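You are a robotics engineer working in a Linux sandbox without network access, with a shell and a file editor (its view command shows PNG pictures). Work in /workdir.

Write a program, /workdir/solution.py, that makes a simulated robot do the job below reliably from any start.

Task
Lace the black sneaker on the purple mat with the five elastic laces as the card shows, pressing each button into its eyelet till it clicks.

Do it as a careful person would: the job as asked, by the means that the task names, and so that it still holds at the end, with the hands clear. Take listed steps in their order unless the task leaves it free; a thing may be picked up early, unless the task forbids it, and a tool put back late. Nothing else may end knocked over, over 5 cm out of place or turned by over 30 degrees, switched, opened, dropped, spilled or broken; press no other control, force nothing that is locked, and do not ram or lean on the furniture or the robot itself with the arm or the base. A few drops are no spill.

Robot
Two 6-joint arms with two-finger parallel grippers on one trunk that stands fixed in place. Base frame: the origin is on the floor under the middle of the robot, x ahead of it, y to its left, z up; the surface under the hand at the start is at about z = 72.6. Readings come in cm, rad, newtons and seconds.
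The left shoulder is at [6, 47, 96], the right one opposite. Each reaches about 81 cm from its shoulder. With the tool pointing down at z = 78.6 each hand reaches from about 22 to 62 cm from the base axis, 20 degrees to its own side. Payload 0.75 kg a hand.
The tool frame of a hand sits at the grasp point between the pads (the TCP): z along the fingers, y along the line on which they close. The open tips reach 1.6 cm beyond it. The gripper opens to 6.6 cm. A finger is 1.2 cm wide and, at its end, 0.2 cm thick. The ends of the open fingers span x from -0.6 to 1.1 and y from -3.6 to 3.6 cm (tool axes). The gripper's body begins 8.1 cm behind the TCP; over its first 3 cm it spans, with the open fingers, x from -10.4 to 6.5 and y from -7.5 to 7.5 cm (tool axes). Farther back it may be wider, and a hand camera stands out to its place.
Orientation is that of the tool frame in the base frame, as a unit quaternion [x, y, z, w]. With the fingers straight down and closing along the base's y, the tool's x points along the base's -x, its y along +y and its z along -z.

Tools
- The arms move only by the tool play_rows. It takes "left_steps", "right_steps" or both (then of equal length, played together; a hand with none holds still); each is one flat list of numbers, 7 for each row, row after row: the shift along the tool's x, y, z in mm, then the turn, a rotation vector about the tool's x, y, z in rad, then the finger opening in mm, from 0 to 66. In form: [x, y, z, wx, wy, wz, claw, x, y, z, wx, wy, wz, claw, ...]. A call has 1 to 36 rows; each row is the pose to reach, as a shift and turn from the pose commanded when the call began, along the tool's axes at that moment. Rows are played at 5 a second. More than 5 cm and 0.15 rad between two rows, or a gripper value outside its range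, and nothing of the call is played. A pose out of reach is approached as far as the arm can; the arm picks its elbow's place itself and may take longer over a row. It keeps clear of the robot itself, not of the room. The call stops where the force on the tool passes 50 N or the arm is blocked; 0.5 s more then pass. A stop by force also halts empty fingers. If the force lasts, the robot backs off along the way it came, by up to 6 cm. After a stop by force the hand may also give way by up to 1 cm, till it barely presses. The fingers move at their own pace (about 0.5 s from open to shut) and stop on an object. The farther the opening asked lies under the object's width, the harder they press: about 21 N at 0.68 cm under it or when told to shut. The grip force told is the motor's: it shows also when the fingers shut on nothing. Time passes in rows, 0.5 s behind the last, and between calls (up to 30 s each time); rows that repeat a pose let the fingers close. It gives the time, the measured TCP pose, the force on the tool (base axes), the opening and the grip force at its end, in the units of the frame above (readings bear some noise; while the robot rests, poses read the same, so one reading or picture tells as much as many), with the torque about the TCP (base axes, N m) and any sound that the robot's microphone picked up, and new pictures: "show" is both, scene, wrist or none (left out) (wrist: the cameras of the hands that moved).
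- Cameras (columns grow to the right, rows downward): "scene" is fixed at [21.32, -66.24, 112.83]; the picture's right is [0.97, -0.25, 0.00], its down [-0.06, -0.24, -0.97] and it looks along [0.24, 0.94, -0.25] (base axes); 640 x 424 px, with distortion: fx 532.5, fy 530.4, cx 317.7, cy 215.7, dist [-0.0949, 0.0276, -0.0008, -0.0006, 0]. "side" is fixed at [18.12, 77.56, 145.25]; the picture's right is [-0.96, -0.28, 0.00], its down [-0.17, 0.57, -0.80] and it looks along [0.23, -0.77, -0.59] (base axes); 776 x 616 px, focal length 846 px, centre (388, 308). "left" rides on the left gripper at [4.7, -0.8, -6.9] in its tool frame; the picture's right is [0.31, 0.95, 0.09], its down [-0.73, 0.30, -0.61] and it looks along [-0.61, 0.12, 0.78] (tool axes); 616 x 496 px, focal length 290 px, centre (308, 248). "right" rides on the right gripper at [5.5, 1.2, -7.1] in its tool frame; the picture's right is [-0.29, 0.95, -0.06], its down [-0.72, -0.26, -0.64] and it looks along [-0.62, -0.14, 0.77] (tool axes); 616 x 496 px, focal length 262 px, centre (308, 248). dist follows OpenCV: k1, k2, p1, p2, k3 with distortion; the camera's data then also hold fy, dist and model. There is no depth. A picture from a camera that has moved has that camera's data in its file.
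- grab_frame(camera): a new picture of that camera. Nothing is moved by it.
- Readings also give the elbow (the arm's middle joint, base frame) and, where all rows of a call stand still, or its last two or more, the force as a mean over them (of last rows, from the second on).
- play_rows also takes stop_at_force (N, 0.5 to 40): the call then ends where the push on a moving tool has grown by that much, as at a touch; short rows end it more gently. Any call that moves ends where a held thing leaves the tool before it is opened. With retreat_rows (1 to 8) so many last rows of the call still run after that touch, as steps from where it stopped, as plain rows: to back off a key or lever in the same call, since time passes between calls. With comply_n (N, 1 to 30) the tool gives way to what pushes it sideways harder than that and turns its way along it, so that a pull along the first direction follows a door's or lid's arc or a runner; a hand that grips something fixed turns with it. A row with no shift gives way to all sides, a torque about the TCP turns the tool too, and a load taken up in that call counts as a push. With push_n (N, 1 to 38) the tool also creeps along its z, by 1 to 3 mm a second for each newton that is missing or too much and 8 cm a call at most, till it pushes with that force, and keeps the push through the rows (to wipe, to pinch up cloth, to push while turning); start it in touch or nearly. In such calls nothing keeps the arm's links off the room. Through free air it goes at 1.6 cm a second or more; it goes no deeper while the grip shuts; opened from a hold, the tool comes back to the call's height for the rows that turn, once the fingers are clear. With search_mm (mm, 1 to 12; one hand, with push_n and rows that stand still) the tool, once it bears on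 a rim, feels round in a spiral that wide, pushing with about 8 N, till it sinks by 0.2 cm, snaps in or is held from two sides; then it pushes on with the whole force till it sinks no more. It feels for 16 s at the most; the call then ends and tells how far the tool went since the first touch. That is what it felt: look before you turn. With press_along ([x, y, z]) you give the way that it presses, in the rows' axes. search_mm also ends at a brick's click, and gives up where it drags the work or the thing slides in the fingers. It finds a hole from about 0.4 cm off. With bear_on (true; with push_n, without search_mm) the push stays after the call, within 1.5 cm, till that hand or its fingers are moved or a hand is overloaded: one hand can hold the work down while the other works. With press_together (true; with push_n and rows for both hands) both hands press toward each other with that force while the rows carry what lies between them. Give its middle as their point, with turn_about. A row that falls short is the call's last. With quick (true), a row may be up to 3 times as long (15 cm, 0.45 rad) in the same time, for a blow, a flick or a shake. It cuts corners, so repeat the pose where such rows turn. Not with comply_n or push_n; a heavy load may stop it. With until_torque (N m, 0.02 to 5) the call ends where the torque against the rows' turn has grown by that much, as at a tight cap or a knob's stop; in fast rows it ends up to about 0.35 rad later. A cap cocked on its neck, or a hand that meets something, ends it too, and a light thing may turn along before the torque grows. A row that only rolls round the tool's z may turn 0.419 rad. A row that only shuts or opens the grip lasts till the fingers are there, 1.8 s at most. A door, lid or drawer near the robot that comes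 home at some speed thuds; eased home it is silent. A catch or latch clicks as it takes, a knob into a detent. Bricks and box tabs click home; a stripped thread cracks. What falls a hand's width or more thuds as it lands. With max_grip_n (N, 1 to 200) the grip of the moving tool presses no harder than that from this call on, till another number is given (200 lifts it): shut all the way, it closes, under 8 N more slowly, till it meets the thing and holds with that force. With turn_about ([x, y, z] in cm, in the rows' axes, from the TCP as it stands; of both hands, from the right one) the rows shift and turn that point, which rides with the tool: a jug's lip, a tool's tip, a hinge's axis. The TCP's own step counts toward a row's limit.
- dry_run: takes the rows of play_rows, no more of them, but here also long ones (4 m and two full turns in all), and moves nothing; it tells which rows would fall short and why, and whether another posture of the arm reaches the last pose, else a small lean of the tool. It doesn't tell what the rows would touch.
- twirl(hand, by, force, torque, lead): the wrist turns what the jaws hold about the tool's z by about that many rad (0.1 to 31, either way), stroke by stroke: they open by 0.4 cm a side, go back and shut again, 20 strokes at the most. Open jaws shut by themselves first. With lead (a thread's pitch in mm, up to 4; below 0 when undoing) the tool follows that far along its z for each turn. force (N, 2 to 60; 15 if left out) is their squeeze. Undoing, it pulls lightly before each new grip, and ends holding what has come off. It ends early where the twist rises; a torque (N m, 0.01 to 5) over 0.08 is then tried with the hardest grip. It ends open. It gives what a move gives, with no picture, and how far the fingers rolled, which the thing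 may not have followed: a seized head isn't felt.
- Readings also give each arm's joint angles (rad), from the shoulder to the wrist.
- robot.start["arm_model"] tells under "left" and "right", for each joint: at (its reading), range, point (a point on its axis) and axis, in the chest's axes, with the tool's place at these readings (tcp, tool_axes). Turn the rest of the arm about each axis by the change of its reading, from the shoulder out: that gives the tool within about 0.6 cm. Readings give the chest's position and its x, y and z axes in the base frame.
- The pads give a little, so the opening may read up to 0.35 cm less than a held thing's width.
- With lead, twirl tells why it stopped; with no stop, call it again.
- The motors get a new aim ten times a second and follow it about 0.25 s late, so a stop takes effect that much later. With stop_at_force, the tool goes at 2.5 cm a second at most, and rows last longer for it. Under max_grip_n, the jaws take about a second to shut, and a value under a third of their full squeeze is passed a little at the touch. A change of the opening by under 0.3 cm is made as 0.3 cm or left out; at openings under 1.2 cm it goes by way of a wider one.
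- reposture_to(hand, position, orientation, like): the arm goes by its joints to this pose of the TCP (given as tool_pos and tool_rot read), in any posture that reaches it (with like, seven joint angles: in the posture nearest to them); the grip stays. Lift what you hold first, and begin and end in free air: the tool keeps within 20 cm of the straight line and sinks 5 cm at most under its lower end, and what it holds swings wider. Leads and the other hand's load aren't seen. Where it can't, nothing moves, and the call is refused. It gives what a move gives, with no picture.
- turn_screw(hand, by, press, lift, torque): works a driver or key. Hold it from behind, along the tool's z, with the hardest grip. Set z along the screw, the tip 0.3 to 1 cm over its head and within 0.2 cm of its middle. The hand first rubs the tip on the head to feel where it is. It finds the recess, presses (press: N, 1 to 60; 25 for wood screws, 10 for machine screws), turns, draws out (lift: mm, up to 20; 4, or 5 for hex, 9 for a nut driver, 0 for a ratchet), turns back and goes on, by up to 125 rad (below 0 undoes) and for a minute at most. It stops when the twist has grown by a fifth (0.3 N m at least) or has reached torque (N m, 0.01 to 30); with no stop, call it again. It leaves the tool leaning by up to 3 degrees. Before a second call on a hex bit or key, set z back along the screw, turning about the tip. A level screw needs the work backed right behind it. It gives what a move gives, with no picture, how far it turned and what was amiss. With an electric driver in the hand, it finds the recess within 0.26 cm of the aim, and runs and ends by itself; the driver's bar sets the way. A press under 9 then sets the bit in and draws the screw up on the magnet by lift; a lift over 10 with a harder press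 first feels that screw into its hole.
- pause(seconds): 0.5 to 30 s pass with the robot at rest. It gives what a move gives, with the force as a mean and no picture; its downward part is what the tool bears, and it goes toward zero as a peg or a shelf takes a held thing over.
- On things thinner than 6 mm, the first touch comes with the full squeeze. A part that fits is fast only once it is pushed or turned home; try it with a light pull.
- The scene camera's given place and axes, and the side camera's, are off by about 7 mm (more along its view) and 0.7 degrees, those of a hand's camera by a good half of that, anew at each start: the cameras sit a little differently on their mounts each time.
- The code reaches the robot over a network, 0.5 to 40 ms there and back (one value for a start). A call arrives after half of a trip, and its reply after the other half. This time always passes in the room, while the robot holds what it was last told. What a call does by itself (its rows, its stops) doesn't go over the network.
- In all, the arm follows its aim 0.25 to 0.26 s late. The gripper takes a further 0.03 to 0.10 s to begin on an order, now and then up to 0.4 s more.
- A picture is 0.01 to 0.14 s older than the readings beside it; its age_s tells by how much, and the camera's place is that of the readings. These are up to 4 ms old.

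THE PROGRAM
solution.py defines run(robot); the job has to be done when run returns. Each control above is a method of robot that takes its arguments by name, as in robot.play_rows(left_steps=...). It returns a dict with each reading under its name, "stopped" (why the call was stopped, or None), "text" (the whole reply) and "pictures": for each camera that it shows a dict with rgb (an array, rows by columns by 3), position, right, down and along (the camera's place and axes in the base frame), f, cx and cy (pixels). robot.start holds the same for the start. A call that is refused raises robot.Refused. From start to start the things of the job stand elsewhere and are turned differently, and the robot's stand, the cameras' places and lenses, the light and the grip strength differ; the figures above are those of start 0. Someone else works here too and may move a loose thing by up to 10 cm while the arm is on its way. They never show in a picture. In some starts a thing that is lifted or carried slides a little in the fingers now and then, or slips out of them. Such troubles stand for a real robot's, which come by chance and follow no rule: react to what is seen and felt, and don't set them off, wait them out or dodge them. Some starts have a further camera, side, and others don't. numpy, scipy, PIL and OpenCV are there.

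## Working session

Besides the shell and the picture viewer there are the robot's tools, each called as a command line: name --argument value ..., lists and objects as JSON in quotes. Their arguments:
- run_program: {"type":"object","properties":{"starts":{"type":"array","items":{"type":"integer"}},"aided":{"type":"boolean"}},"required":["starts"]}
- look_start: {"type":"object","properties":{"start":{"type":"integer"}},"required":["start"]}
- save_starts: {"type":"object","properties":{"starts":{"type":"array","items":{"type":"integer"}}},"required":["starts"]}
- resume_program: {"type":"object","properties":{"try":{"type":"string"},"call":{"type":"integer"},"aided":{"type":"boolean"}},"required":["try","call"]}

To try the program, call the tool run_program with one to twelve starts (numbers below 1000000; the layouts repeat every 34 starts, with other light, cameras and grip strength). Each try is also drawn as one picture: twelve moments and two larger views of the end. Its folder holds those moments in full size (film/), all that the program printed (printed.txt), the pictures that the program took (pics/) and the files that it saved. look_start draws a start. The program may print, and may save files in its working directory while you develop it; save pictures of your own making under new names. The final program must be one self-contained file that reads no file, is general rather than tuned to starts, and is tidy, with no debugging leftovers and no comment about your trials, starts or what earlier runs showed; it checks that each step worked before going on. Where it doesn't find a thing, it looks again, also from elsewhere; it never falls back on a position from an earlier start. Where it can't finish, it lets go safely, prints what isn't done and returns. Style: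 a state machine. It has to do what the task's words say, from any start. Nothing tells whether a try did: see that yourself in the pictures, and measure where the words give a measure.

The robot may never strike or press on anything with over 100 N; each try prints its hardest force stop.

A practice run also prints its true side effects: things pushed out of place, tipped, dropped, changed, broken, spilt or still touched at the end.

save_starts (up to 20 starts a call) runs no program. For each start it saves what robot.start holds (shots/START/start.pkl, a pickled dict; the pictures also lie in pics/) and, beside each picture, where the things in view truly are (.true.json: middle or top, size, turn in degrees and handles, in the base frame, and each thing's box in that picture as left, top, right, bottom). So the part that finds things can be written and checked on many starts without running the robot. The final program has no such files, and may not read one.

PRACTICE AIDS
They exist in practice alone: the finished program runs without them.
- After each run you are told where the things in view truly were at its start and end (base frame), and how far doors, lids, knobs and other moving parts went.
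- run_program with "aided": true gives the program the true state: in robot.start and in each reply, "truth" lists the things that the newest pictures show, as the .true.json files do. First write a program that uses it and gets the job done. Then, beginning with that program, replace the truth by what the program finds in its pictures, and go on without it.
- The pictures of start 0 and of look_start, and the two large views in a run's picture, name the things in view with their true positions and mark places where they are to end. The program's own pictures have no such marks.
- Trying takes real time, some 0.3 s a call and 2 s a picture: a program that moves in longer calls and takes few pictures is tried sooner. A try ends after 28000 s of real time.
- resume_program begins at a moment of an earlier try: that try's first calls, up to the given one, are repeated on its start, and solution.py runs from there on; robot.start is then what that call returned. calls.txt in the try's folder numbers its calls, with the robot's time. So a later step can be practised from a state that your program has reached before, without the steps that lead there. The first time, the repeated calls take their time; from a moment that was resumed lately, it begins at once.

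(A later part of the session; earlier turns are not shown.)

```bash
cd /workdir; cat src/60_job*
```

```text
# ---------------------------------------------------------------- the job

# The card's pattern as (colour, left eyelet, right eyelet), from the heel down, so that the free eyelets stay in sight.
LACING = [('blue', 4, 8), ('blue', 3, 9), ('orange', 2, 6), ('orange', 1, 7), ('white', 0, 5)]

MEETING = np.array([39.0, 0.0, 113.0])
LEANS = (0.38, 0.5, 0.62)
WIDE = 6.6
MOST_SETBACKS = 20


class Job:
    """The state machine. Each state is a method that returns the next one."""

    def __init__(self, robot):
        self.rig = Rig(robot)
        self.left, self.right = self.rig.hands
        self.block, self.colours, self.taken = None, None, []
        self.laced = {}
        self.colour, self.eyelet = None, {}
        self.hand, self.seat = None, None
        self.mismatch = {}

    def run(self):
        state, setbacks = self.calibrate, 0
        while state:
            note('STATE', state.__name__)
            try:
                state = state()
            except (Setback, self.rig.robot.Refused) as setback:
                print(f'{state.__name__}: {setback}')
                note('SETBACK', setback)
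                setbacks += 1
                state = self.recover if setbacks < MOST_SETBACKS else self.give_up if setbacks < MOST_SETBACKS + 3 else None

    # -- states

    def calibrate(self):
        """Find how each camera sits on its hand, from the open fingers in front of light ground."""
        rig, left, right = self.rig, self.left, self.right
        views = {hand: [hand.view] for hand in rig.hands}
        rig.swing_both({left: lookout(left, [40, 20, 99]), right: lookout(right, [41, 16, 98])}, look=True)
        for hand in rig.hands:
            for place in ([36, 30, 98], [38, 48, 92], [42, 34, 88], None):
                views[hand].append(hand.view)
                hand.camera_fix, support = find_camera_fix(views[hand])
                note('camera', hand.name, carry(inverse(hand.camera_fix), NIP) - NIP, support)
                if support > 0.8 or place is None:
                    break
                rig.swing(hand, stance(hand, place, 0.5, 0.1), look=True)
        return self.survey

    def survey(self):
        """Find the shoe from above."""
        hand = self.right
        self.park(self.left)
        for place in ([41, 16, 98], [38, 6, 100], [38, 26, 100], [47, 12, 100]):
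            self.rig.swing(hand, lookout(hand, place), look=True)
            fit = find_shoe(hand.view, frame(None, [place[0] + 2, 10 - place[1], 78]), self.laced, 14, 0.7)
            note('shoe', fit.pose[:3, 3], fit.seen, fit.lead)
            if len(fit.seen) >= 6 and fit.lead > 0.8:
                self.left.shoe = hand.shoe = level(fit.pose)
                self.park(hand)
                return self.choose
        raise Setback('the shoe is not in sight')

    def choose(self):
        for colour, a, b in LACING:
            if a not in self.laced or b not in self.laced:
                self.colour, self.eyelet = colour, {self.left: a, self.right: b}
                return self.locate_block if self.block is None else self.pick
        return self.inspect

    def locate_block(self):
        """Find the block from above, and which lace lies in which of its slots."""
        hand = self.left
        for place in ([40, 20, 99], [40, 10, 99], [40, 32, 99], [48, 20, 99]):
            self.rig.swing(hand, lookout(hand, place), look=True)
            middle = np.array([place[0] + 3, place[1] - 10, hand.shoe[2, 3] - 3.3])
            pose, score, colours = search_block(hand.view, middle, 22, self.slots(), np.arange(-1.5, 1.55, 0.1))
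            colours = self.colours or colours
            fit = fit_block([hand.view], pose, colours, self.taken, [1, 1, 1.5, 0.06, 0.06, 0.1], 0.6)
            note('block', score, colours, fit.pose[:3, 3], fit.support)
            if len(fit.seen) >= 6 and sorted(colours) == sorted(colour for colour, _, _ in LACING):
                self.block, self.colours = level(fit.pose), colours
                return self.pick
        raise Setback('the laces are not in sight')

    def pick(self):
        """The left hand takes the lace by its left button and draws it off the block."""
        rig, hand = self.rig, self.left
        slot = next((k for k, c in enumerate(self.colours) if c == self.colour and k not in self.taken), None)
        if slot is None:
            return self.give_up
        button, grip = self.plan_pick(slot)

        def tool(height):
            return self.block @ lifted(button, height) @ inverse(grip)

        hand.opening = WIDE
        heads = [stand(k, colour, end)[:3, 3] for k, colour in enumerate(self.colours) for end in (1, -1)]
        shift = vantage({hand: tool(4)}, carry(self.block, heads))
        rig.swing(hand, posture_near(hand, shifted(tool(4), shift)), look=True)
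        self.find_block()
        if miss(hand, shifted(tool(4), shift)) > 3.5:
            return self.pick
        hand.opening = 2.6
        rig.swing(hand, posture_near(hand, tool(3), 0.05), look=True)
        self.track_block(slot, 0.5)
        for height in (1.3, 0.4, 0, 0, 0):
            rig.nudge(hand, tool(height), look=True)
            self.track_block(slot, 0.25)
            note('pick', height, carry(inverse(tool(0)) @ hand.pose, NIP) - NIP)
            if miss(hand, tool(0)) < 0.17:
                break
        if miss(hand, tool(0)) > 0.4:
            raise Setback('the fingers do not get to the button')
        self.grasp(hand, self.block @ button)
        across, up = -2 * button[1, 3] * self.block[:3, 1], self.block[:3, 2]
        self.taken.append(slot)
        rig.go(hand, *[shifted(hand.pose, a * across + b * up) for a, b in ((0, 1.3), (0.3, 2.8), (0.8, 4.2), (0.8, 7))], pace=1.0)
        return self.offer

    def offer(self):
        """The hand that has the lace holds it up, so that its free button hangs in the other hand's reach."""
        giver = self.holders(1)[0]
        place = carry(giver.pose, NIP)
        if place[2] < 95:
            self.rig.swing(giver, stance(giver, [min(place[0], 45), giver.side * place[1] + 3, 95], 1.0, 0.6))
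        self.rig.swing(giver, stance(giver, MEETING + 0.92 * SPAN[self.colour] * UP, 1.1, 0.9, -UP))
        return self.catch

    def catch(self):
        """The free hand takes the hanging button from below."""
        rig, giver = self.rig, self.holders(1)[0]
        taker = rig.other(giver)
        grip = grip_frame(min(LEANS, key=lambda lean: self.lean_cost(taker, lean)))
        below = carry(giver.pose, NIP) - 0.92 * SPAN[self.colour] * UP
        reach = 1.0 if taker in self.mismatch else 2.8
        button = frame(axes_along(UP, [0.17, taker.side, 0]), below + self.mismatch.pop(taker, 0))

        def tool(distance):
            return button @ inverse(shifted(grip, distance * np.array([0.3, 0, 0.95])))

        taker.opening = WIDE
        rig.swing(taker, posture_near(taker, tool(5), 0.1), look=True)
        taker.opening = 2.4
        for distance in (2.0, 0.7, 0, 0, 0, None):
            fit = fit_hanging(taker.view, self.colour, button, reach)
            note('hang', fit.pose[:3, 3] - button[:3, 3], carry(inverse(taker.pose), fit.pose[:3, 3]) - grip[:3, 3], fit.support)
            if fit.support[0] < 0.4:
                raise Setback('the hanging button is not in sight')
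            button, reach = frame(button[:3, :3], fit.pose[:3, 3]), 0.6
            if distance is None or miss(taker, tool(0)) < 0.16:
                break
            rig.nudge(taker, tool(distance), look=True)
        self.grasp(taker, button)
        self.mismatch[taker] = button[:3, 3] - below
        rig.swing_both({giver: stance(giver, [38, 1.3, 112], 1.1, 0.7), taker: stance(taker, [39, 1.7, 109.3], 2.0, 1.5)})
        rig.swing_both({hand: stance(hand, [37, 2.2, 103], 1.35, 0.7) for hand in rig.hands})
        return self.carry

    def carry(self):
        """Both hands look at the shoe, then bring the left button over its eyelet."""
        rig, left, right = self.rig, *self.holders(2)
        retreats = [[-3, 0, 5], [-2, 6, 8], [-2, -6, 8], [4, 0, 8], [0, 0, 2], [0, 0, 12]]
        retreat = np.zeros(3)
        for _ in range(8):
            tools = self.plan_hover()
            shift = vantage(tools, carry(left.shoe, EYELETS))
            rig.swing_both({hand: posture_near(hand, shifted(tool, shift + retreat), 0.1) for hand, tool in tools.items()}, look=True)
            if all([self.identify_shoe(hand) for hand in rig.hands]):
                if max(miss(hand, shifted(tool, shift)) for hand, tool in self.plan_hover().items()) < 3.5:
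                    break
                retreat = np.zeros(3)
            else:
                retreat = retreats[0]
                retreats = retreats[1:] + retreats[:1]
        else:
            raise Setback('the eyelets are not in sight')
        tools = {hand: inverse(hand.shoe) @ tool for hand, tool in self.plan_hover().items()}
        for part in (0.4, 0):
            rig.swing_both({hand: posture_near(hand, shifted(hand.shoe @ tool, part * shift), 0.05) for hand, tool in tools.items()}, look=True)
            for hand in rig.hands:
                self.follow_shoe(hand)
        note('carry', shift, left.q, right.q, room_between(left.pose, right.pose))
        self.hand = left
        return self.press

    def turn_in(self):
        """The hand with the second button turns it over its eyelet."""
        rig, hand = self.rig, self.holders(1)[0]
        self.hand, self.seat = hand, seat_for(hand, hand.held, hand.shoe, self.eyelet[hand], self.laced)[1]
        for part in (0.5, 1):
            path = swing_path(hand.chain, hand.q, posture_near(hand, hand.shoe @ lifted(self.seat, 2.6) @ inverse(hand.held), 0.05))
            rig.move({hand: path[:1 + int(part * len(path))]}, look=True)
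            self.follow_shoe(hand)
        return self.press

    def press(self):
        """Set the stud into the eyelet and push till it clicks; where it meets the rim, try beside."""
        misses, self.rig.clicked = [], False
        while len(misses) < 9:
            landing, depth = self.set_stud(likeliest_hole(misses))
            if self.push_home(depth, 9 + 2 * len(misses)):
                note('CLICK', self.eyelet[self.hand], len(misses))
                self.laced[self.eyelet[self.hand]] = self.colour
                return self.let_go
            misses.append(landing)
            self.steer([0.3, 0], -1.0, free=False)
        raise Setback('the button does not click')

    def let_go(self):
        rig, hand = self.rig, self.hand
        axis = (hand.shoe @ seat(self.eyelet[hand]))[:3, 2]
        hand.held = None
        rig.move({hand: [hand.q]}, free=False)
        rig.grip(hand, 2.0)
        clear = shifted(hand.pose, -2.5 * axis)
        rig.go(hand, clear, clear @ frame(None, [0, 0, -6]), pace=1.2)
        self.park(hand)
        return self.choose if rig.other(hand).held is None else self.turn_in

    def inspect(self):
        """Look whether all buttons sit in the shoe."""
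        hand, seen = self.right, set()
        middle = carry(hand.shoe, EYELETS.mean(axis=0))
        for shift in ([-1, 0, 10], [-5, 3, 9], [-5, -3, 9]):
            hand.opening = WIDE
            self.rig.swing(hand, posture_near(hand, pointing(middle + shift, 0, 0.1, [-1, 0, 0])), look=True)
            seen |= set(find_shoe(hand.view, hand.shoe, self.laced, 4, 0.2).seen)
            note('inspect', seen)
            if seen >= set(self.laced):
                break
        unseen = sorted(set(self.laced) - seen)
        print('All ten buttons have clicked' + (f'; those in eyelets {unseen} could not be made out.' if unseen else ' and are seen in their eyelets.'))
        return self.finish

    def finish(self):
        for hand in self.rig.hands:
            self.park(hand)

    def recover(self):
        """Get clear, and go on from what the hands hold."""
        rig = self.rig
        for hand in rig.hands:
            if hand.held is None or not hand.holds():
                hand.held = None
                rig.grip(hand, max(hand.opening, 2.0))
                self.withdraw(hand)
        holders = [hand for hand in rig.hands if hand.held is not None]
        seated = [k for k in self.eyelet.values() if k in self.laced]
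        for hand in holders:
            rig.go(hand, shifted(hand.pose, UP))
        if self.left.shoe is None:
            return self.survey
        if len(holders) == 2:
            return self.carry
        if holders:
            return self.turn_in if seated else self.offer
        if len(self.laced) == 2 * len(self.taken):
            self.block = None
            return self.choose
        return self.give_up

    def give_up(self):
        print('Not done:', ', '.join(f'the {colour} lace from eyelet {a} to {b}' for colour, a, b in LACING if {a, b} - set(self.laced)))
        return None

    # -- moves

    def park(self, hand):
        self.rig.swing(hand, stance(hand, [35, 24, 100], 0.8, 0.4))

    def withdraw(self, hand):
        back = hand.pose @ frame(None, [0, 0, -5])
        self.rig.go(hand, back, shifted(back, max(0, 90 - back[2, 3]) * UP))
        self.park(hand)

    def holders(self, count):
        """The hands that have a button, which must be so many."""
        hands = [hand for hand in self.rig.hands if hand.held is not None and hand.holds()]
        if len(hands) != count:
            raise Setback('a button has left the fingers')
        return hands

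    def grasp(self, hand, button):
        """Shut the fingers on the button at this pose."""
        self.rig.grip(hand, 0.0, look=True)
        if not hand.holds():
            raise Setback('the fingers have missed the button')
        hand.held = hand.grasped = squared(inverse(hand.pose) @ button)
        hand.sightings = []
        note('grasped', hand.name, hand.gap, hand.held[:3, 3], np.degrees(spin_of(hand.held[:3, :3])))
        self.track_held(hand)

    def steer(self, side, depth, **options):
        """Put the stud's end so far beside the middle of the eyelet and so deep under its rim, and look where it has got."""
        hand = self.hand
        shift = (hand.shoe @ seat(self.eyelet[hand]))[:3, :3] @ np.r_[side, depth - STUD_LENGTH]
        self.rig.nudge(hand, shifted(hand.shoe @ self.seat @ inverse(hand.held), shift), carry(hand.held, STUD_END), look=True, **options)
        if depth < -0.2:
            self.track_held(hand)
        return self.sight_stud()

    def set_stud(self, aim):
        """Lower the stud along the line of sight, on which it meets the hole at whatever distance that lies.

        Gives where the stud's end is seen on the eyelet's face, and its depth.
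        """
        hand = self.hand
        eye = carry(inverse(seat(self.eyelet[hand])) @ self.seat @ inverse(hand.held), hand.view.in_hand().eye) - STUD_END
        slope = 0.85 * eye[:2] / eye[2]
        self.steer(aim - 0.45 * slope, -0.7)
        for _ in range(3):
            tip = self.steer(aim - 0.3 * slope, -0.3)
            note('aim', aim, tip[:2] - tip[2] * slope, tip)
            if np.linalg.norm(tip[:2] - tip[2] * slope - aim) < 0.15:
                break
        for step in range(4):
            tip = self.steer(aim + np.clip(tip[2] + 0.15, -0.35, 0.25) * slope, tip[2] + 0.25, free=False)
            landing = tip[:2] - min(tip[2], 0.25) * slope
            note('touch', landing, tip, hand.force)
            if tip[2] > 0.2 or step and np.linalg.norm(landing - aim) < 0.12:
                break
        return landing, tip[2]

    def push_home(self, depth, patience):
        """Push ever harder till the button clicks. From the force patience on, give up where the stud stays on the rim."""
        rig, hand = self.rig, self.hand
        axis, point = (hand.shoe @ seat(self.eyelet[hand]))[:3, 2], carry(hand.held, STUD_END)
        depths = [depth]
        for force in range(5, 34, 4):
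            rig.move({hand: [hand.q + hand.step(0.25 * axis, point)]}, look=True, free=False, flex=hand.flex(force * unit(axis - UP), point))
            note(f'push{force}', self.sight_stud(), hand.force) if rig.clicked else None
            if rig.clicked:
                return True
            tip = self.sight_stud()
            note(f'push{force}', tip, hand.force)
            depths.append(tip[2])
            if np.linalg.norm(tip[:2]) > 0.65 or tip[2] > STUD_LENGTH + 0.45:
                break
            if force >= min(patience, 17) and tip[2] < 0.38 and tip[2] - depths[-3] < 0.13:
                break
        return False

    # -- plans

    def lean_cost(self, hand, lean):
        """How ill a button that leans so in the fingers suits the hand's eyelet."""
        try:
            return seat_for(hand, grip_frame(lean), hand.shoe, self.eyelet[hand], self.laced)[0] + ((lean - LEANS[0]) / 0.15) ** 2
        except Setback:
            return 100 - lean

    def plan_pick(self, slot):
        """The button's pose in the block's frame, turned as the hand best takes it, and its pose in the fingers."""
        hand, choices = self.left, []
        for lean in LEANS:
            grip, later = grip_frame(lean), self.lean_cost(hand, lean)
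            for yaw in np.arange(0, 2 * np.pi, 0.2):
                button = stand(slot, self.colour, 1) @ frame(about_z(yaw))
                tool = self.block @ lifted(button, 1.5) @ inverse(grip)
                away = angle_between((self.block @ button)[:2, 0], (hand.chain.shoulder - tool[:3, 3])[:2])
                choices.append((later + away ** 2 + (self.block @ button)[0, 0], tool, (button, grip)))
        return best_posture(hand, choices)[2]

    def plan_hover(self):
        """The tool poses with the left button over its eyelet and the right one waiting beside."""
        left, right = self.rig.hands
        self.seat = seat_for(left, left.held, left.shoe, self.eyelet[left], self.laced)[1]
        wait = waiting_pose(right, self.eyelet[right], self.colour, self.seat @ inverse(left.held), self.seat)
        return {left: left.shoe @ lifted(self.seat, 2.2) @ inverse(left.held), right: right.shoe @ wait}

    # -- looks

    def slots(self):
        if self.colours is None:
            return [list(SPAN)] * len(SLOTS)
        return [[None if k in self.taken else colour] for k, colour in enumerate(self.colours)]

    def find_block(self):
        view = self.left.view
        pose = search_block(view, self.block[:3, 3], 5, self.slots(), azimuth_of(self.block) + np.arange(-0.2, 0.21, 0.1))[0]
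        fits = [fit_block([view], guess, self.colours, self.taken, [1, 1, 1.5, 0.06, 0.06, 0.1], 0.6) for guess in (pose, self.block)]
        fit = max(fits, key=lambda f: f.support.sum())
        note('find block', fit.pose[:3, 3] - self.block[:3, 3], np.degrees(spin_of(fit.pose[:3, :3])), fit.support)
        if len(fit.seen) < 4:
            raise Setback('the block is not where it was')
        self.block = fit.pose

    def track_block(self, slot, loose):
        fit = fit_block([self.left.view], self.block, self.colours, self.taken, [loose + 0.05] * 3 + [0.015, 0.015, 0.02], loose)
        note('  block', fit.pose[:3, 3] - self.block[:3, 3], fit.support)
        if (slot, 1) not in fit.seen and len(fit.seen) < 3:
            raise Setback('the button is not where it was')
        self.block = fit.pose

    def screened(self, hand):
        """The hand's picture, told what hides the shoe in it: its own button and the other hand."""
        other = self.rig.other(hand)
        middles = carry(inverse(hand.pose) @ other.pose, BALLS[:, :3])
        hand.view.screens = list(zip(middles, 0.8 * BALLS[:, 3]))
        if hand.held is not None:
            hand.view.screens += [(carry(hand.held, [0, 0, z]), radius) for z, radius in ((0, 0.82), (1.1, 0.27))]
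        return hand.view

    def identify_shoe(self, hand):
        """Whether the hand's picture shows beyond doubt which eyelet is which."""
        self.track_held(hand)
        for reach, turn in ((4, 0.2), (13, 0.6)):
            fit = find_shoe(self.screened(hand), level(hand.shoe), self.laced, reach, turn)
            note('identify', hand.name, reach, offset(hand.shoe, fit.pose), fit.seen, fit.missed, fit.score, fit.lead)
            if len(fit.seen) >= 4 and fit.score > 1.2 and fit.lead > 0.9:
                other = self.rig.other(hand)
                hand.shoe = fit.pose
                if shoe_gap(hand.shoe, other.shoe) > 4:
                    other.shoe = hand.shoe
                return True
        return False

    def follow_shoe(self, hand):
        """Find the shoe again after a move of some centimetres."""
        self.track_held(hand)
        fit = find_shoe(self.screened(hand), hand.shoe, self.laced, 1.4, 0)
        note('follow', hand.name, offset(hand.shoe @ seat(self.eyelet[hand]), fit.pose @ seat(self.eyelet[hand])), fit.seen, fit.missed, fit.score, fit.lead)
        if not fit.seen or len(fit.missed) > len(fit.seen):
            raise Setback('the shoe is not where it was')
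        hand.shoe = fit.pose

    def sight_stud(self):
        """Where the stud's end is: beside the middle of its eyelet, and how deep under the rim."""
        hand = self.hand
        k = self.eyelet[hand]
        fit = fit_shoe([self.screened(hand)], hand.shoe, self.laced, [0.2] * 3 + [0.015] * 3, 0.2)
        note('  shoe', hand.name, offset(hand.shoe @ seat(k), fit.pose @ seat(k)), fit.seen, fit.missed)
        if not hand.holds():
            raise Setback('the button has left the fingers')
        if fit.seen:
            hand.shoe = fit.pose
        elif k in fit.missed:
            raise Setback('the eyelet is not where it was')
        return carry(inverse(hand.shoe @ seat(k)) @ hand.pose @ hand.held, STUD_END) - [0, 0, HEAD_HALF]

    def track_held(self, hand):
        """Follow the button in the fingers by the median of its last sightings."""
        fit = fit_held(hand.view, self.colour, hand.grasped, 0.4)
        note('  held', hand.name, hand.gap, fit.pose[:3, 3], np.degrees(spin_of(fit.pose[:3, :3]))[1], carry(fit.pose, STUD_END), fit.support)
        if fit.support[0] > 0.5:
            hand.sightings = hand.sightings[-4:] + [fit.pose]
            hand.held = sorted(hand.sightings, key=lambda pose: carry(pose, STUD_END) @ [0.93, 0, 0.37])[len(hand.sightings) // 2]
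            if np.linalg.norm(carry(hand.held, STUD_END) - carry(hand.grasped, STUD_END)) > 0.25:
                hand.grasped = hand.held


def lookout(hand, place):
    """A posture from which the hand's camera looks down and inward."""
    return stance(hand, place, 1.57, 0.15, [0, 1, 0])


def miss(hand, tool):
    return np.linalg.norm(carry(tool, NIP) - carry(hand.pose, NIP))


def azimuth_of(pose):
    return np.arctan2(pose[1, 0], pose[0, 0])


def level(pose):
    return frame(about_z(azimuth_of(pose)), pose[:3, 3])


def squared(held):
    """The pose that a button takes when the pads shut on it."""
    return frame(about_y(np.arctan2(held[0, 2], held[2, 2])), held[:3, 3] * [1, 0, 1])


def run(robot):
    Job(robot).run()
```

```bash
cd /workdir; cat tools/d.sh tools/v.py tools/show.py tools/tt.py tools/tr.py tools/pr.py; cat tools/mock.py; ls runs
```

```text
#!/bin/bash
# d.sh run first last [pattern]: debug lines between two calls
awk -v a=$2 -v b=$3 '{n=substr($1,2)+0; if(n>=a&&n<=b)print}' /workdir/runs/$1/debug.txt | grep -E "${4:-\] [a-zA-Z]}" | sed -E 's/ t=[0-9.]*//; s/  +/ /g; s/\[ /[/g; s/ \]/]/g; s/([ [-])0\./\1./g' | cut -c1-${W:-170}
"""v.py run r k cols hand:i ... : crops round the fingertips"""
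exec(open('/workdir/tools/show.py').read())
log=load(sys.argv[1]); r,k,cols=map(int,sys.argv[2:5]); ims=[]
for a in sys.argv[5:]:
    h={'l':'left','r':'right','s':'scene','d':'side'}[a[0]]; i=int(a[1:])
    while h not in log[i][2]['pictures']: i-=1
    if a[0] in 'sd' or r==0:
        im=pic(log,i,h)['rgb']
        if r: im=cv2.resize(im,None,fx=2*r*k/im.shape[1],fy=2*r*k/im.shape[1],interpolation=cv2.INTER_AREA)
        cv2.putText(im,a,(4,14),0,0.5,(255,255,0)); ims.append(im); continue
    H=view_at(log,i,h); v=H.view
    ims.append(crop(v,v.project(carry(H.pose,[0.4,0,2.0])),r,k,label=a[0]+str(i),gain=1.2))
grid(ims,cols,'/workdir/view/a.png')
exec(open('/workdir/tools/lib.py').read())
from plot import grid
def load(run): return pickle.load(open(f'/workdir/runs/{run}/log.pkl','rb'))
def pic(log,i,h):
    p=dict(log[i][2]['pictures'][h])
    if p['rgb'].ndim<3: p['rgb']=np.ascontiguousarray(cv2.imdecode(p['rgb'],1)[...,::-1])
    return p
def view_at(log,i,h,fix=None):
    H=Hand(h,log[0][2])
    for j in range(i+1): H.read(log[j][2])
    if fix is not None: H.camera_fix=fix
    H.view=View(pic(log,i,h),H); return H
def camfix(log,h,idx=(0,1,2)): return find_camera_fix([view_at(log,i,h).view for i in idx])[0]
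def crop(view,centre,r,k,bodies=(),label='',gain=1.0):
    c=np.round(centre).astype(int)
    M=np.array([[k,0,(r-c[0]+0.5)*k-0.5],[0,k,(r-c[1]+0.5)*k-0.5]],float)
    im=cv2.warpAffine(np.clip(view.rgb*float(gain),0,255).astype(np.uint8),M,(2*r*k,2*r*k),flags=cv2.INTER_CUBIC)
    for pts,col in bodies:
        uv=view.project(pts)*k+M[:,2]
        cv2.polylines(im,[np.round(cv2.convexHull(uv.astype(np.float32))*16).astype(np.int32)],True,col,1,cv2.LINE_AA,4)
    cv2.putText(im,label,(4,14),0,0.5,(255,255,0)); return im
def trace(log,h):
    """per call: (i, q, q_cmd, tau, pose, cmd)"""
    H=Hand(h,log[0][2]); cmd=H.pose; out=[]
    for i,(name,kw,rep) in enumerate(log):
        if not i: continue
        if h+'_steps' in kw and name=='play_rows':
            r=np.array(kw[h+'_steps'][-7:]); cmd=cmd@frame(spin(r[3:6]),r[:3]/10)
        if name=='reposture_to' and kw['hand']==h: cmd=frame(Rotation.from_quat(kw['orientation']).as_matrix(),kw['position'])
        if h+'_tool_pos' not in rep: continue
        H.read(rep); P=H.chain.postures(cmd)
        qc=min(P,key=lambda q:abs(q-H.q).sum()) if P else H.q*np.nan; J=H.chain.jacobian(H.q)
        out.append((i,H.q,qc,J[:3].T@H.force/100+J[3:].T@np.array(rep[h+'_wrist_torque']),H.pose,cmd))
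    return out
"""tt.py run hand first last: the true button nearest to the fingers, in the tool frame"""
exec(open('/workdir/tools/show.py').read())
log=load(sys.argv[1]); h=sys.argv[2]; H=Hand(h,log[0][2]); T=[]
for i,(n,kw,r) in enumerate(log[:int(sys.argv[4])+1]):
    H.read(r); T=[t for t in r.get('truth') or [] if 'button' in t['name']]
    if i>=int(sys.argv[3]) and T:
        P=carry(inverse(H.pose),[t['centre'] for t in T]); ref=P[k] if 0 else globals().get('ref',NIP); k=np.linalg.norm(P-ref,axis=1).argmin(); ref=P[k]; t=T[k]
        with np.printoptions(precision=2): print(i,t['centre'],t['tilt'],P[k],H.gap,r[h+'_grip_force'],H.force.round(),r.get('heard') or '')
"""tr.py run first last name [step]: true places, printed when they change; sounds and stops"""
import pickle,sys
log=pickle.load(open(f'/workdir/runs/{sys.argv[1]}/log.pkl','rb')); a,b=int(sys.argv[2]),int(sys.argv[3]); name=sys.argv[4]; tol=float(sys.argv[5]) if len(sys.argv)>5 else 0.15
last=[]
for i,(n,kw,r) in enumerate(log):
    T=[t for t in r.get('truth') or [] if name in t['name']]
    new=[t for t in T if not any(max(abs(x-y) for x,y in zip(t['centre'],u['centre']))<tol and abs(t.get('tilt',0)-u.get('tilt',0))<4 for u in last)]
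    if new: last=[u for u in last if any(max(abs(x-y) for x,y in zip(t['centre'],u['centre']))<tol for t in T if t not in new)]+new if len(T)>=len(last) else last+new
    if a<=i<=b and (new or r.get('heard') or r.get('stopped')): print(i,*[f"{t['centre']}/{t.get('tilt')}/{t.get('yaw')}".replace(',','') for t in new],r.get('heard') or '',r.get('stopped') or '')
"""pr.py run : one line for each try at an eyelet"""
import re,sys
for run in sys.argv[1:]:
    print('==',run); line=''; last=''
    for l in open(f'/workdir/runs/{run}/debug.txt'):
        m=re.match(r'\[(\d+) t=\S+\] (\S+)(.*)',l)
        if not m: continue
        V=[[round(100*float(x)) for x in g.split()] for g in re.findall(r'\[([-\d. e]*)\]',m[3])] if m[2].startswith(('touch','push')) else None
        if m[2]=='touch': last=f'{m[1]} land {V[0][0]},{V[0][1]} d{V[1][2]} |'
        elif m[2].startswith('push'): line=(line or last)+f' {V[0][2]}'; end=f' @{V[0][0]},{V[0][1]} F{V[1][2]/100:.0f}'
        elif m[2] in('CLICK','aim','SETBACK','STATE'):
            if line: print(line+end,m[2]+m[3] if m[2] in('CLICK','SETBACK') else '')
            line=''
"""A crude kinematic stand-in for the robot, to smoke-test the program offline: mock.py start [start ...] [name=value ...]"""
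exec(open('/workdir/tools/show.py').read())
RGB={'blue':(40,110,200),'orange':(240,120,35),'white':(235,235,235)}
class Mock:
    class Refused(Exception): pass
    def __init__(s,n,events={}):
        st=s.st=start_of(n); s.H={h:Hand(h,st) for h in ('left','right')}; s.n=0; s.events=events; s.time=0
        s.V={h:View(st['pictures'][h],s.H[h]) for h in s.H}
        s.S=frame(*(shoe_of(n) or (about_z(0.02),[42.7,-4.1,77.1])))
        B=np.array([t['centre'] for t in truth_of(n) if 'button' in t['name']]); W=[t['centre'] for t in truth_of(n) if 'white' in t['name']]
        if len(B)>=8 and W:
            d=np.linalg.svd(B-B.mean(0))[2][0]; d*=np.sign(d[0]); s.B=frame(about_z(np.arctan2(d[1],d[0])),[*np.mean(W,0)[:2],s.S[2,3]-3.4])
        else: s.B=frame(None,s.S[:3,3]+[3,18,-3.4])
        if not shoe_of(n): s.S[1,3]=s.B[1,3]-16.5
        s.cols=['orange','blue','white','orange','blue']; s.btn={(k,e):('block',stand(k,c,e)) for k,c in enumerate(s.cols) for e in (1,-1)}
        s.room=s.sroom=99; s.stretch=0; s.heard=None; s.rng=np.random.default_rng(n)
        s.start={**st,**s.reply(s.H)}
    def where(s,b):
        kind,p=s.btn[b]
        if kind=='hang':
            o=s.where((b[0],-b[1])); return frame(axes_along(UP),o[:3,3]-0.92*SPAN[s.cols[b[0]]]*UP)
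        return {'block':s.B,'shoe':s.S,'world':np.eye(4)}.get(kind,None)@p if kind not in s.H else s.H[kind].pose@p
    def draw(s,h):
        v=copy.copy(s.V[h]).place(s.H[h].pose,np.eye(4)); im=np.full((496,616,3),185,np.uint8)
        def poly(P,c):
            P=P[v.depth(P)>1]
            if len(P)>2: cv2.fillConvexPoly(im,np.round(cv2.convexHull(v.project(P).clip(-9e3,9e3).astype(np.float32))*16).astype(np.int32),c,cv2.LINE_8,4)
        box=lambda x,y,z:np.array(list(itertools.product(np.linspace(-x,x,7),(-y,y),z)))
        poly(carry(s.S,box(16,9,[-5])),(110,60,170)); poly(carry(s.B,box(9.3,4.3,[-0.6,-2])),(235,185,125)); poly(carry(s.S,np.r_[box(14,4.5,[-5]),box(8,3,[1.5]),box(4,3.2,[4])+[3,0,0]]),(35,35,35))
        items=[]
        for k in range(10):
            T=s.S@seat(k); items.append((T[:3,3]+T[:3,2]*0.9,[(carry(T,turned([(0.47,0.6),(0.47,1.1)])),(190,190,190))]+([(carry(T,HOLE),(30,30,30))] if (v.eye-T[:3,3])@T[:3,2]<0 else [])))
        for b in s.btn:
            poly(carry(s.B@stand(b[0],s.cols[b[0]],b[1]),HOLE),(50,35,20))
        for b in s.btn:
            T=s.where(b); c=RGB[s.cols[b[0]]]; items.append((T[:3,3],([] if s.btn[b][0] in('block','shoe') else [(carry(T,STUD),(110,110,110))])+[(carry(T,HEAD),c)]))
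            if b[1]==1:
                a,e=carry(T,[0,0,0.4]),carry(s.where((b[0],-1)),[0,0,0.4]); poly(carry(frame(axes_along(e-a),a),turned([(0.28,0.6),(0.28,np.linalg.norm(e-a)-0.6)])),c)
        for H in s.H.values():
            for side in (1,-1): items.append((carry(H.pose,[0.4,side*(H.gap/2+0.3),1.6]),[(carry(H.pose,finger_corners(1.1 if 0.7<H.gap<1.1 else H.gap,side,7)),(25,25,25))]))
        for _,ps in sorted(items,key=lambda i:-np.linalg.norm(i[0]-v.eye)):
            for P,c in ps: poly(P,c)
        im=cv2.GaussianBlur(im,(0,0),0.6)
        return dict(rgb=im,f=v.f,cx=v.centre[0],cy=v.centre[1],position=v.eye,right=v.pose[:3,0],down=v.pose[:3,1],along=v.pose[:3,2])
    def reply(s,show=(),stopped=None):
        r={'stopped':stopped,'heard':s.heard,'time_s':round(s.time,1),'pictures':{h:s.draw(h) for h in show}}; s.heard=None; s.last=r['pictures'] or getattr(s,'last',None)
        for h,H in s.H.items(): r.update({h+'_tool_pos':H.pose[:3,3],h+'_tool_rot':Rotation.from_matrix(H.pose[:3,:3]).as_quat(),h+'_joint angles':H.chain.to_reading(H.q),h+'_finger_gap':H.gap,h+'_contact_force':[0,0,0]})
        return r
    def grab_frame(s,camera): s.n+=1; return s.reply([camera])
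    def pause(s,seconds): s.n+=1; s.time+=seconds; return s.reply()
    def drop(s,h):
        for b,(kind,p) in s.btn.items():
            if kind==h:
                o=(b[0],-b[1]); T=s.where(b); L=0.9*SPAN[s.cols[b[0]]]; a=s.rng.uniform(0,6.28); d=np.array([np.cos(a),np.sin(a),0])
                if s.btn[o][0] in s.H: s.btn[b]=('hang',None)
                elif s.btn[o][0]=='shoe': s.btn[b]=('shoe',frame(axes_along(d),[s.btn[o][1][0,3]-1.5,0,s.btn[o][1][2,3]-0.8]))
                else:
                    c=np.array([*T[:2,3],s.S[2,3]-4.6]); s.btn[b]=('world',frame(axes_along(d),c-d*L/2)); s.btn[o]=('world',frame(axes_along(-d),c+d*L/2)); print('   lace let fall from',round(T[2,3]-c[2],1))
    def play_rows(s,show='none',**kw):
        s.n+=1; rows={h:np.reshape(kw[h+'_steps'],(-1,7)) for h in s.H if h+'_steps' in kw}; base={h:s.H[h].command for h in rows}; count=len(next(iter(rows.values()))); stopped=None
        assert 1<=count<=36; s.time+=0.2*count+0.5
        for i in range(count):
            for h,R in rows.items():
                H=s.H[h]; cmd=base[h]@frame(spin(R[i,3:6]),R[i,:3]/10); g=offset(H.command,cmd); assert np.linalg.norm(g[:3])<5 and np.linalg.norm(g[3:])<0.15 and 0<=R[i,6]<=66
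                H.command=cmd; P=H.chain.postures(cmd); q=min(P,key=lambda q:abs(q-H.q).sum()) if P else H.chain.follow(H.q,cmd)
                if abs(q-H.q).max()>0.9: print('   JUMP',s.n,h,H.q,q); q=H.chain.follow(H.q,cmd)
                H.q=np.clip(H.q,q-H.lag(q,1),q-H.lag(q,-1)); H.pose=H.chain.forward(H.q)
                mine=[b for b in s.btn if s.btn[b][0]==h]
                if R[i,6]>11: s.drop(h); H.gap=R[i,6]/10
                elif H.gap>1.1:
                    b=min(s.btn,key=lambda b:np.linalg.norm(s.where(b)[:3,3]-carry(H.pose,NIP))); T=inverse(H.pose)@s.where(b); H.gap=0.13
                    if np.linalg.norm(T[:3,3]-NIP)<0.8: s.btn[b]=(h,squared(T)); H.gap=0.96; o=(b[0],-b[1]); s.btn[o]=('hang',None) if s.btn[o][0] in ('block','world') else s.btn[o]
                for b in mine:
                    for k in range(10):
                        t=carry(inverse(s.S@seat(k))@s.where(b),STUD_END)-STUD_END
                        if abs(t[0])<0.6 and abs(t[1])<1.3 and -0.15<t[2]<1.5 and not getattr(s,'pulling',0): s.btn[b]=('shoe',seat(k)); s.heard='snap'; s.sat=getattr(s,'sat',[])+[k]; break
            s.room=min(s.room,room_between(s.H['left'].pose,s.H['right'].pose)); s.sroom=min(s.sroom,*[shoe_room(H.pose,s.S) for H in s.H.values() if abs(carry(inverse(s.S),H.pose[:3,3])[1])<9]or[99])
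            s.stretch=max(s.stretch,*[np.linalg.norm(s.where((k,1))[:3,3]-s.where((k,-1))[:3,3])/SPAN[c] for k,c in enumerate(s.cols)])
            e=s.events.get(s.n)
            if e and i==count//2:
                if e in s.H:
                    if any(k==e for k,_ in s.btn.values()): s.drop(e); s.H[e].gap=0.13; stopped='slipped'; break
                else: T=getattr(s,e[0]); T[:3,3]+=eval(e[1:])
        return s.reply(rows if show=='wrist' else (),stopped)
if __name__=='__main__':
    ev={int(a.split('=')[0]):a.split('=')[1] for a in sys.argv[1:] if '=' in a}
    for n in [int(a) for a in sys.argv[1:] if '=' not in a]:
        m=Mock(n,ev); f=open(f'/tmp/mock{n}.txt','w'); t=time.time()
        def note(*a):
            with np.printoptions(precision=2,suppress=True,linewidth=200): print(f'[{m.n}]',*[round(x,3) if isinstance(x,float) else x for x in a],file=f,flush=True)
        try: run(m)
        finally: grid([p['rgb'] for p in m.last.values()],2,'/workdir/view/m.png')
        print(n,'calls',m.n,'t',round(m.time),'sat',getattr(m,'sat',[]),'room %.1f %.1f stretch %.2f cpu %.0f'%(m.room,m.sroom,m.stretch,time.time()-t))
003_start0
004_start0
005_start0
006_start11
006_start18
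006_start4
006_start7
007_start1
007_start19
007_start2
007_start28
007_start29
007_start9
008_start9
009_start9
010_start9
011_start9
012_start11
012_start3
012_start4
013_start4
014_start4
015_start4
016_start2
016_start9
017_start35
017_start36
017_start38
017_start41
017_start45
017_start63
```

```bash
cd /workdir; grep -n -B6 -A1 "button is not where" runs/017_start35/debug.txt | head -70 | cut -c1-220
```

```text
90-[48 t=98.5] CLICK 8 0
91-[48 t=98.5] STATE let_go
92-[52 t=108.2] STATE choose
93-[52 t=108.2] STATE pick
94-[53 t=111.2] find block [ 0.02 -0.47  0.06] [-3.06 -1.36 -4.64] [0.   0.   1.   1.   0.67 0.75 0.93 0.9  0.85 0.88]
95-[54 t=112.9]   block [-0.18 -0.41  0.05] [0.   0.   0.   0.   0.   0.   0.12 0.4  0.39 0.68]
96:[54 t=112.9] SETBACK the button is not where it was
97-[54 t=112.9] STATE recover
98-[60 t=123.6] STATE choose
99-[60 t=123.6] STATE locate_block
100-[61 t=126.6] block 0.763 ['orange', 'blue', 'white', 'orange', 'blue'] [52.48  9.54 74.89] [0.87 0.86 0.67 1.   0.6  0.64 0.93 0.93 0.87 0.86]
101-[61 t=126.6] STATE pick
102-[62 t=131.2] find block [-1.19 -0.51 -0.15] [-2.97 -1.36 -4.81] [0.   0.   0.   0.   0.84 0.85 0.84 0.91 0.89 0.93]
103-[63 t=132.9]   block [-0.05 -0.26  0.22] [0.   0.   0.   0.   0.   0.   0.16 0.32 0.37 0.64]
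104:[63 t=132.9] SETBACK the button is not where it was
105-[63 t=132.9] STATE recover
106-[69 t=144.1] STATE choose
107-[69 t=144.1] STATE locate_block
108-[70 t=147.0] block 0.75 ['orange', 'blue', 'white', 'orange', 'blue'] [52.44  9.54 74.92] [0.93 0.86 0.75 1.   0.53 0.64 0.93 0.93 0.8  0.93]
109-[70 t=147.0] STATE pick
110-[71 t=151.7] find block [-1.16 -0.51 -0.2 ] [-2.96 -1.44 -4.73] [0.   0.   0.   0.   0.76 0.82 0.81 0.91 0.81 0.93]
111-[72 t=153.4]   block [-0.01 -0.19  0.28] [0.   0.   0.   0.   0.   0.   0.13 0.34 0.44 0.57]
112:[72 t=153.4] SETBACK the button is not where it was
113-[72 t=153.4] STATE recover
114-[78 t=164.6] STATE choose
115-[78 t=164.6] STATE locate_block
116-[79 t=167.5] block 0.751 ['orange', 'blue', 'white', 'orange', 'blue'] [52.47  9.49 74.88] [0.87 0.86 0.92 1.   0.47 0.57 0.87 0.93 0.87 0.93]
117-[79 t=167.5] STATE pick
118-[80 t=172.3] find block [-1.19 -0.45 -0.17] [-3.14 -1.33 -4.67] [0.   0.   0.   0.   0.84 0.85 0.88 0.91 0.81 0.93]
119-[81 t=174.0]   block [-0.04 -0.13  0.3 ] [0.   0.   0.   0.   0.   0.   0.09 0.32 0.41 0.46]
120:[81 t=174.0] SETBACK the button is not where it was
121-[81 t=174.0] STATE recover
122-[87 t=184.9] STATE choose
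123-[87 t=184.9] STATE locate_block
124-[88 t=187.9] block 0.754 ['orange', 'blue', 'white', 'orange', 'blue'] [52.44  9.52 74.92] [0.87 0.86 0.75 1.   0.6  0.57 0.93 0.93 0.8  0.93]
125-[88 t=187.9] STATE pick
126-[89 t=192.6] find block [-1.15 -0.51 -0.17] [-3.03 -1.36 -4.83] [0.   0.   0.   0.   0.82 0.82 0.91 0.91 0.81 0.85]
127-[90 t=194.2]   block [-0.03 -0.23  0.26] [0.   0.   0.   0.   0.   0.   0.12 0.32 0.37 0.66]
128:[90 t=194.2] SETBACK the button is not where it was
129-[90 t=194.2] STATE recover
130-[96 t=205.4] STATE choose
131-[96 t=205.4] STATE locate_block
132-[97 t=208.3] block 0.77 ['orange', 'blue', 'white', 'orange', 'blue'] [52.46  9.53 74.92] [0.87 0.93 0.67 1.   0.53 0.57 1.   0.93 0.87 0.93]
133-[97 t=208.3] STATE pick
134-[98 t=213.0] find block [-1.15 -0.51 -0.21] [-2.97 -1.49 -4.79] [0.   0.   0.   0.   0.82 0.82 0.91 0.91 0.85 0.89]
135-[99 t=214.7]   block [-0.06 -0.21  0.21] [0.   0.   0.   0.   0.   0.   0.07 0.26 0.39 0.68]
136:[99 t=214.7] SETBACK the button is not where it was
137-[99 t=214.7] STATE recover
138-[105 t=225.7] STATE choose
139-[105 t=225.7] STATE locate_block
140-[106 t=228.6] block 0.752 ['orange', 'blue', 'white', 'orange', 'blue'] [52.45  9.5  74.88] [0.93 0.86 0.83 0.92 0.53 0.5  0.93 0.93 0.93 0.93]
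141-[106 t=228.6] STATE pick
142-[107 t=233.3] find block [-1.12 -0.51 -0.14] [-3.03 -1.37 -4.73] [0.   0.   0.   0.   0.84 0.82 0.88 0.91 0.85 0.93]
143-[108 t=235.0]   block [-0.07 -0.13  0.25] [0.   0.   0.   0.   0.   0.   0.09 0.3  0.41 0.46]
144:[108 t=235.0] SETBACK the button is not where it was
145-[108 t=235.0] STATE recover
146-[114 t=245.9] STATE choose
147-[114 t=245.9] STATE locate_block
148-[115 t=249.0] block 0.765 ['orange', 'blue', 'white', 'orange', 'blue'] [52.42  9.55 74.91] [0.93 0.86 0.83 1.   0.53 0.5  1.   0.93 0.93 0.93]
149-[115 t=249.0] STATE pick
150-[116 t=253.7] find block [-1.14 -0.58 -0.19] [-3.1  -1.42 -4.8 ] [0.   0.   0.   0.   0.74 0.82 0.87 0.9  0.89 0.89]
151-[117 t=255.4]   block [-0.02 -0.17  0.26] [0.   0.   0.   0.   0.   0.   0.08 0.32 0.37 0.66]
152:[117 t=255.4] SETBACK the button is not where it was
153-[117 t=255.4] STATE recover
154-[123 t=266.3] STATE choose
155-[123 t=266.3] STATE locate_block
156-[124 t=269.2] block 0.763 ['orange', 'blue', 'white', 'orange', 'blue'] [52.47  9.47 74.83] [0.93 0.92 0.75 1.   0.53 0.64 1.   0.92 0.8  0.93]
157-[124 t=269.2] STATE pick
158-[125 t=274.0] find block [-1.16 -0.46 -0.12] [-3.1  -1.35 -4.83] [0.   0.   0.   0.   0.79 0.82 0.84 0.88 0.85 0.93]
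159-[126 t=275.7]   block [-0.05 -0.21  0.33] [0.   0.   0.   0.   0.   0.   0.13 0.39 0.31 0.78]
```

```bash
cd /workdir; python3 tools/v.py 017_start35 0 1 2 l53 l54 l61 l63 && echo ok
```

```text
ok
```

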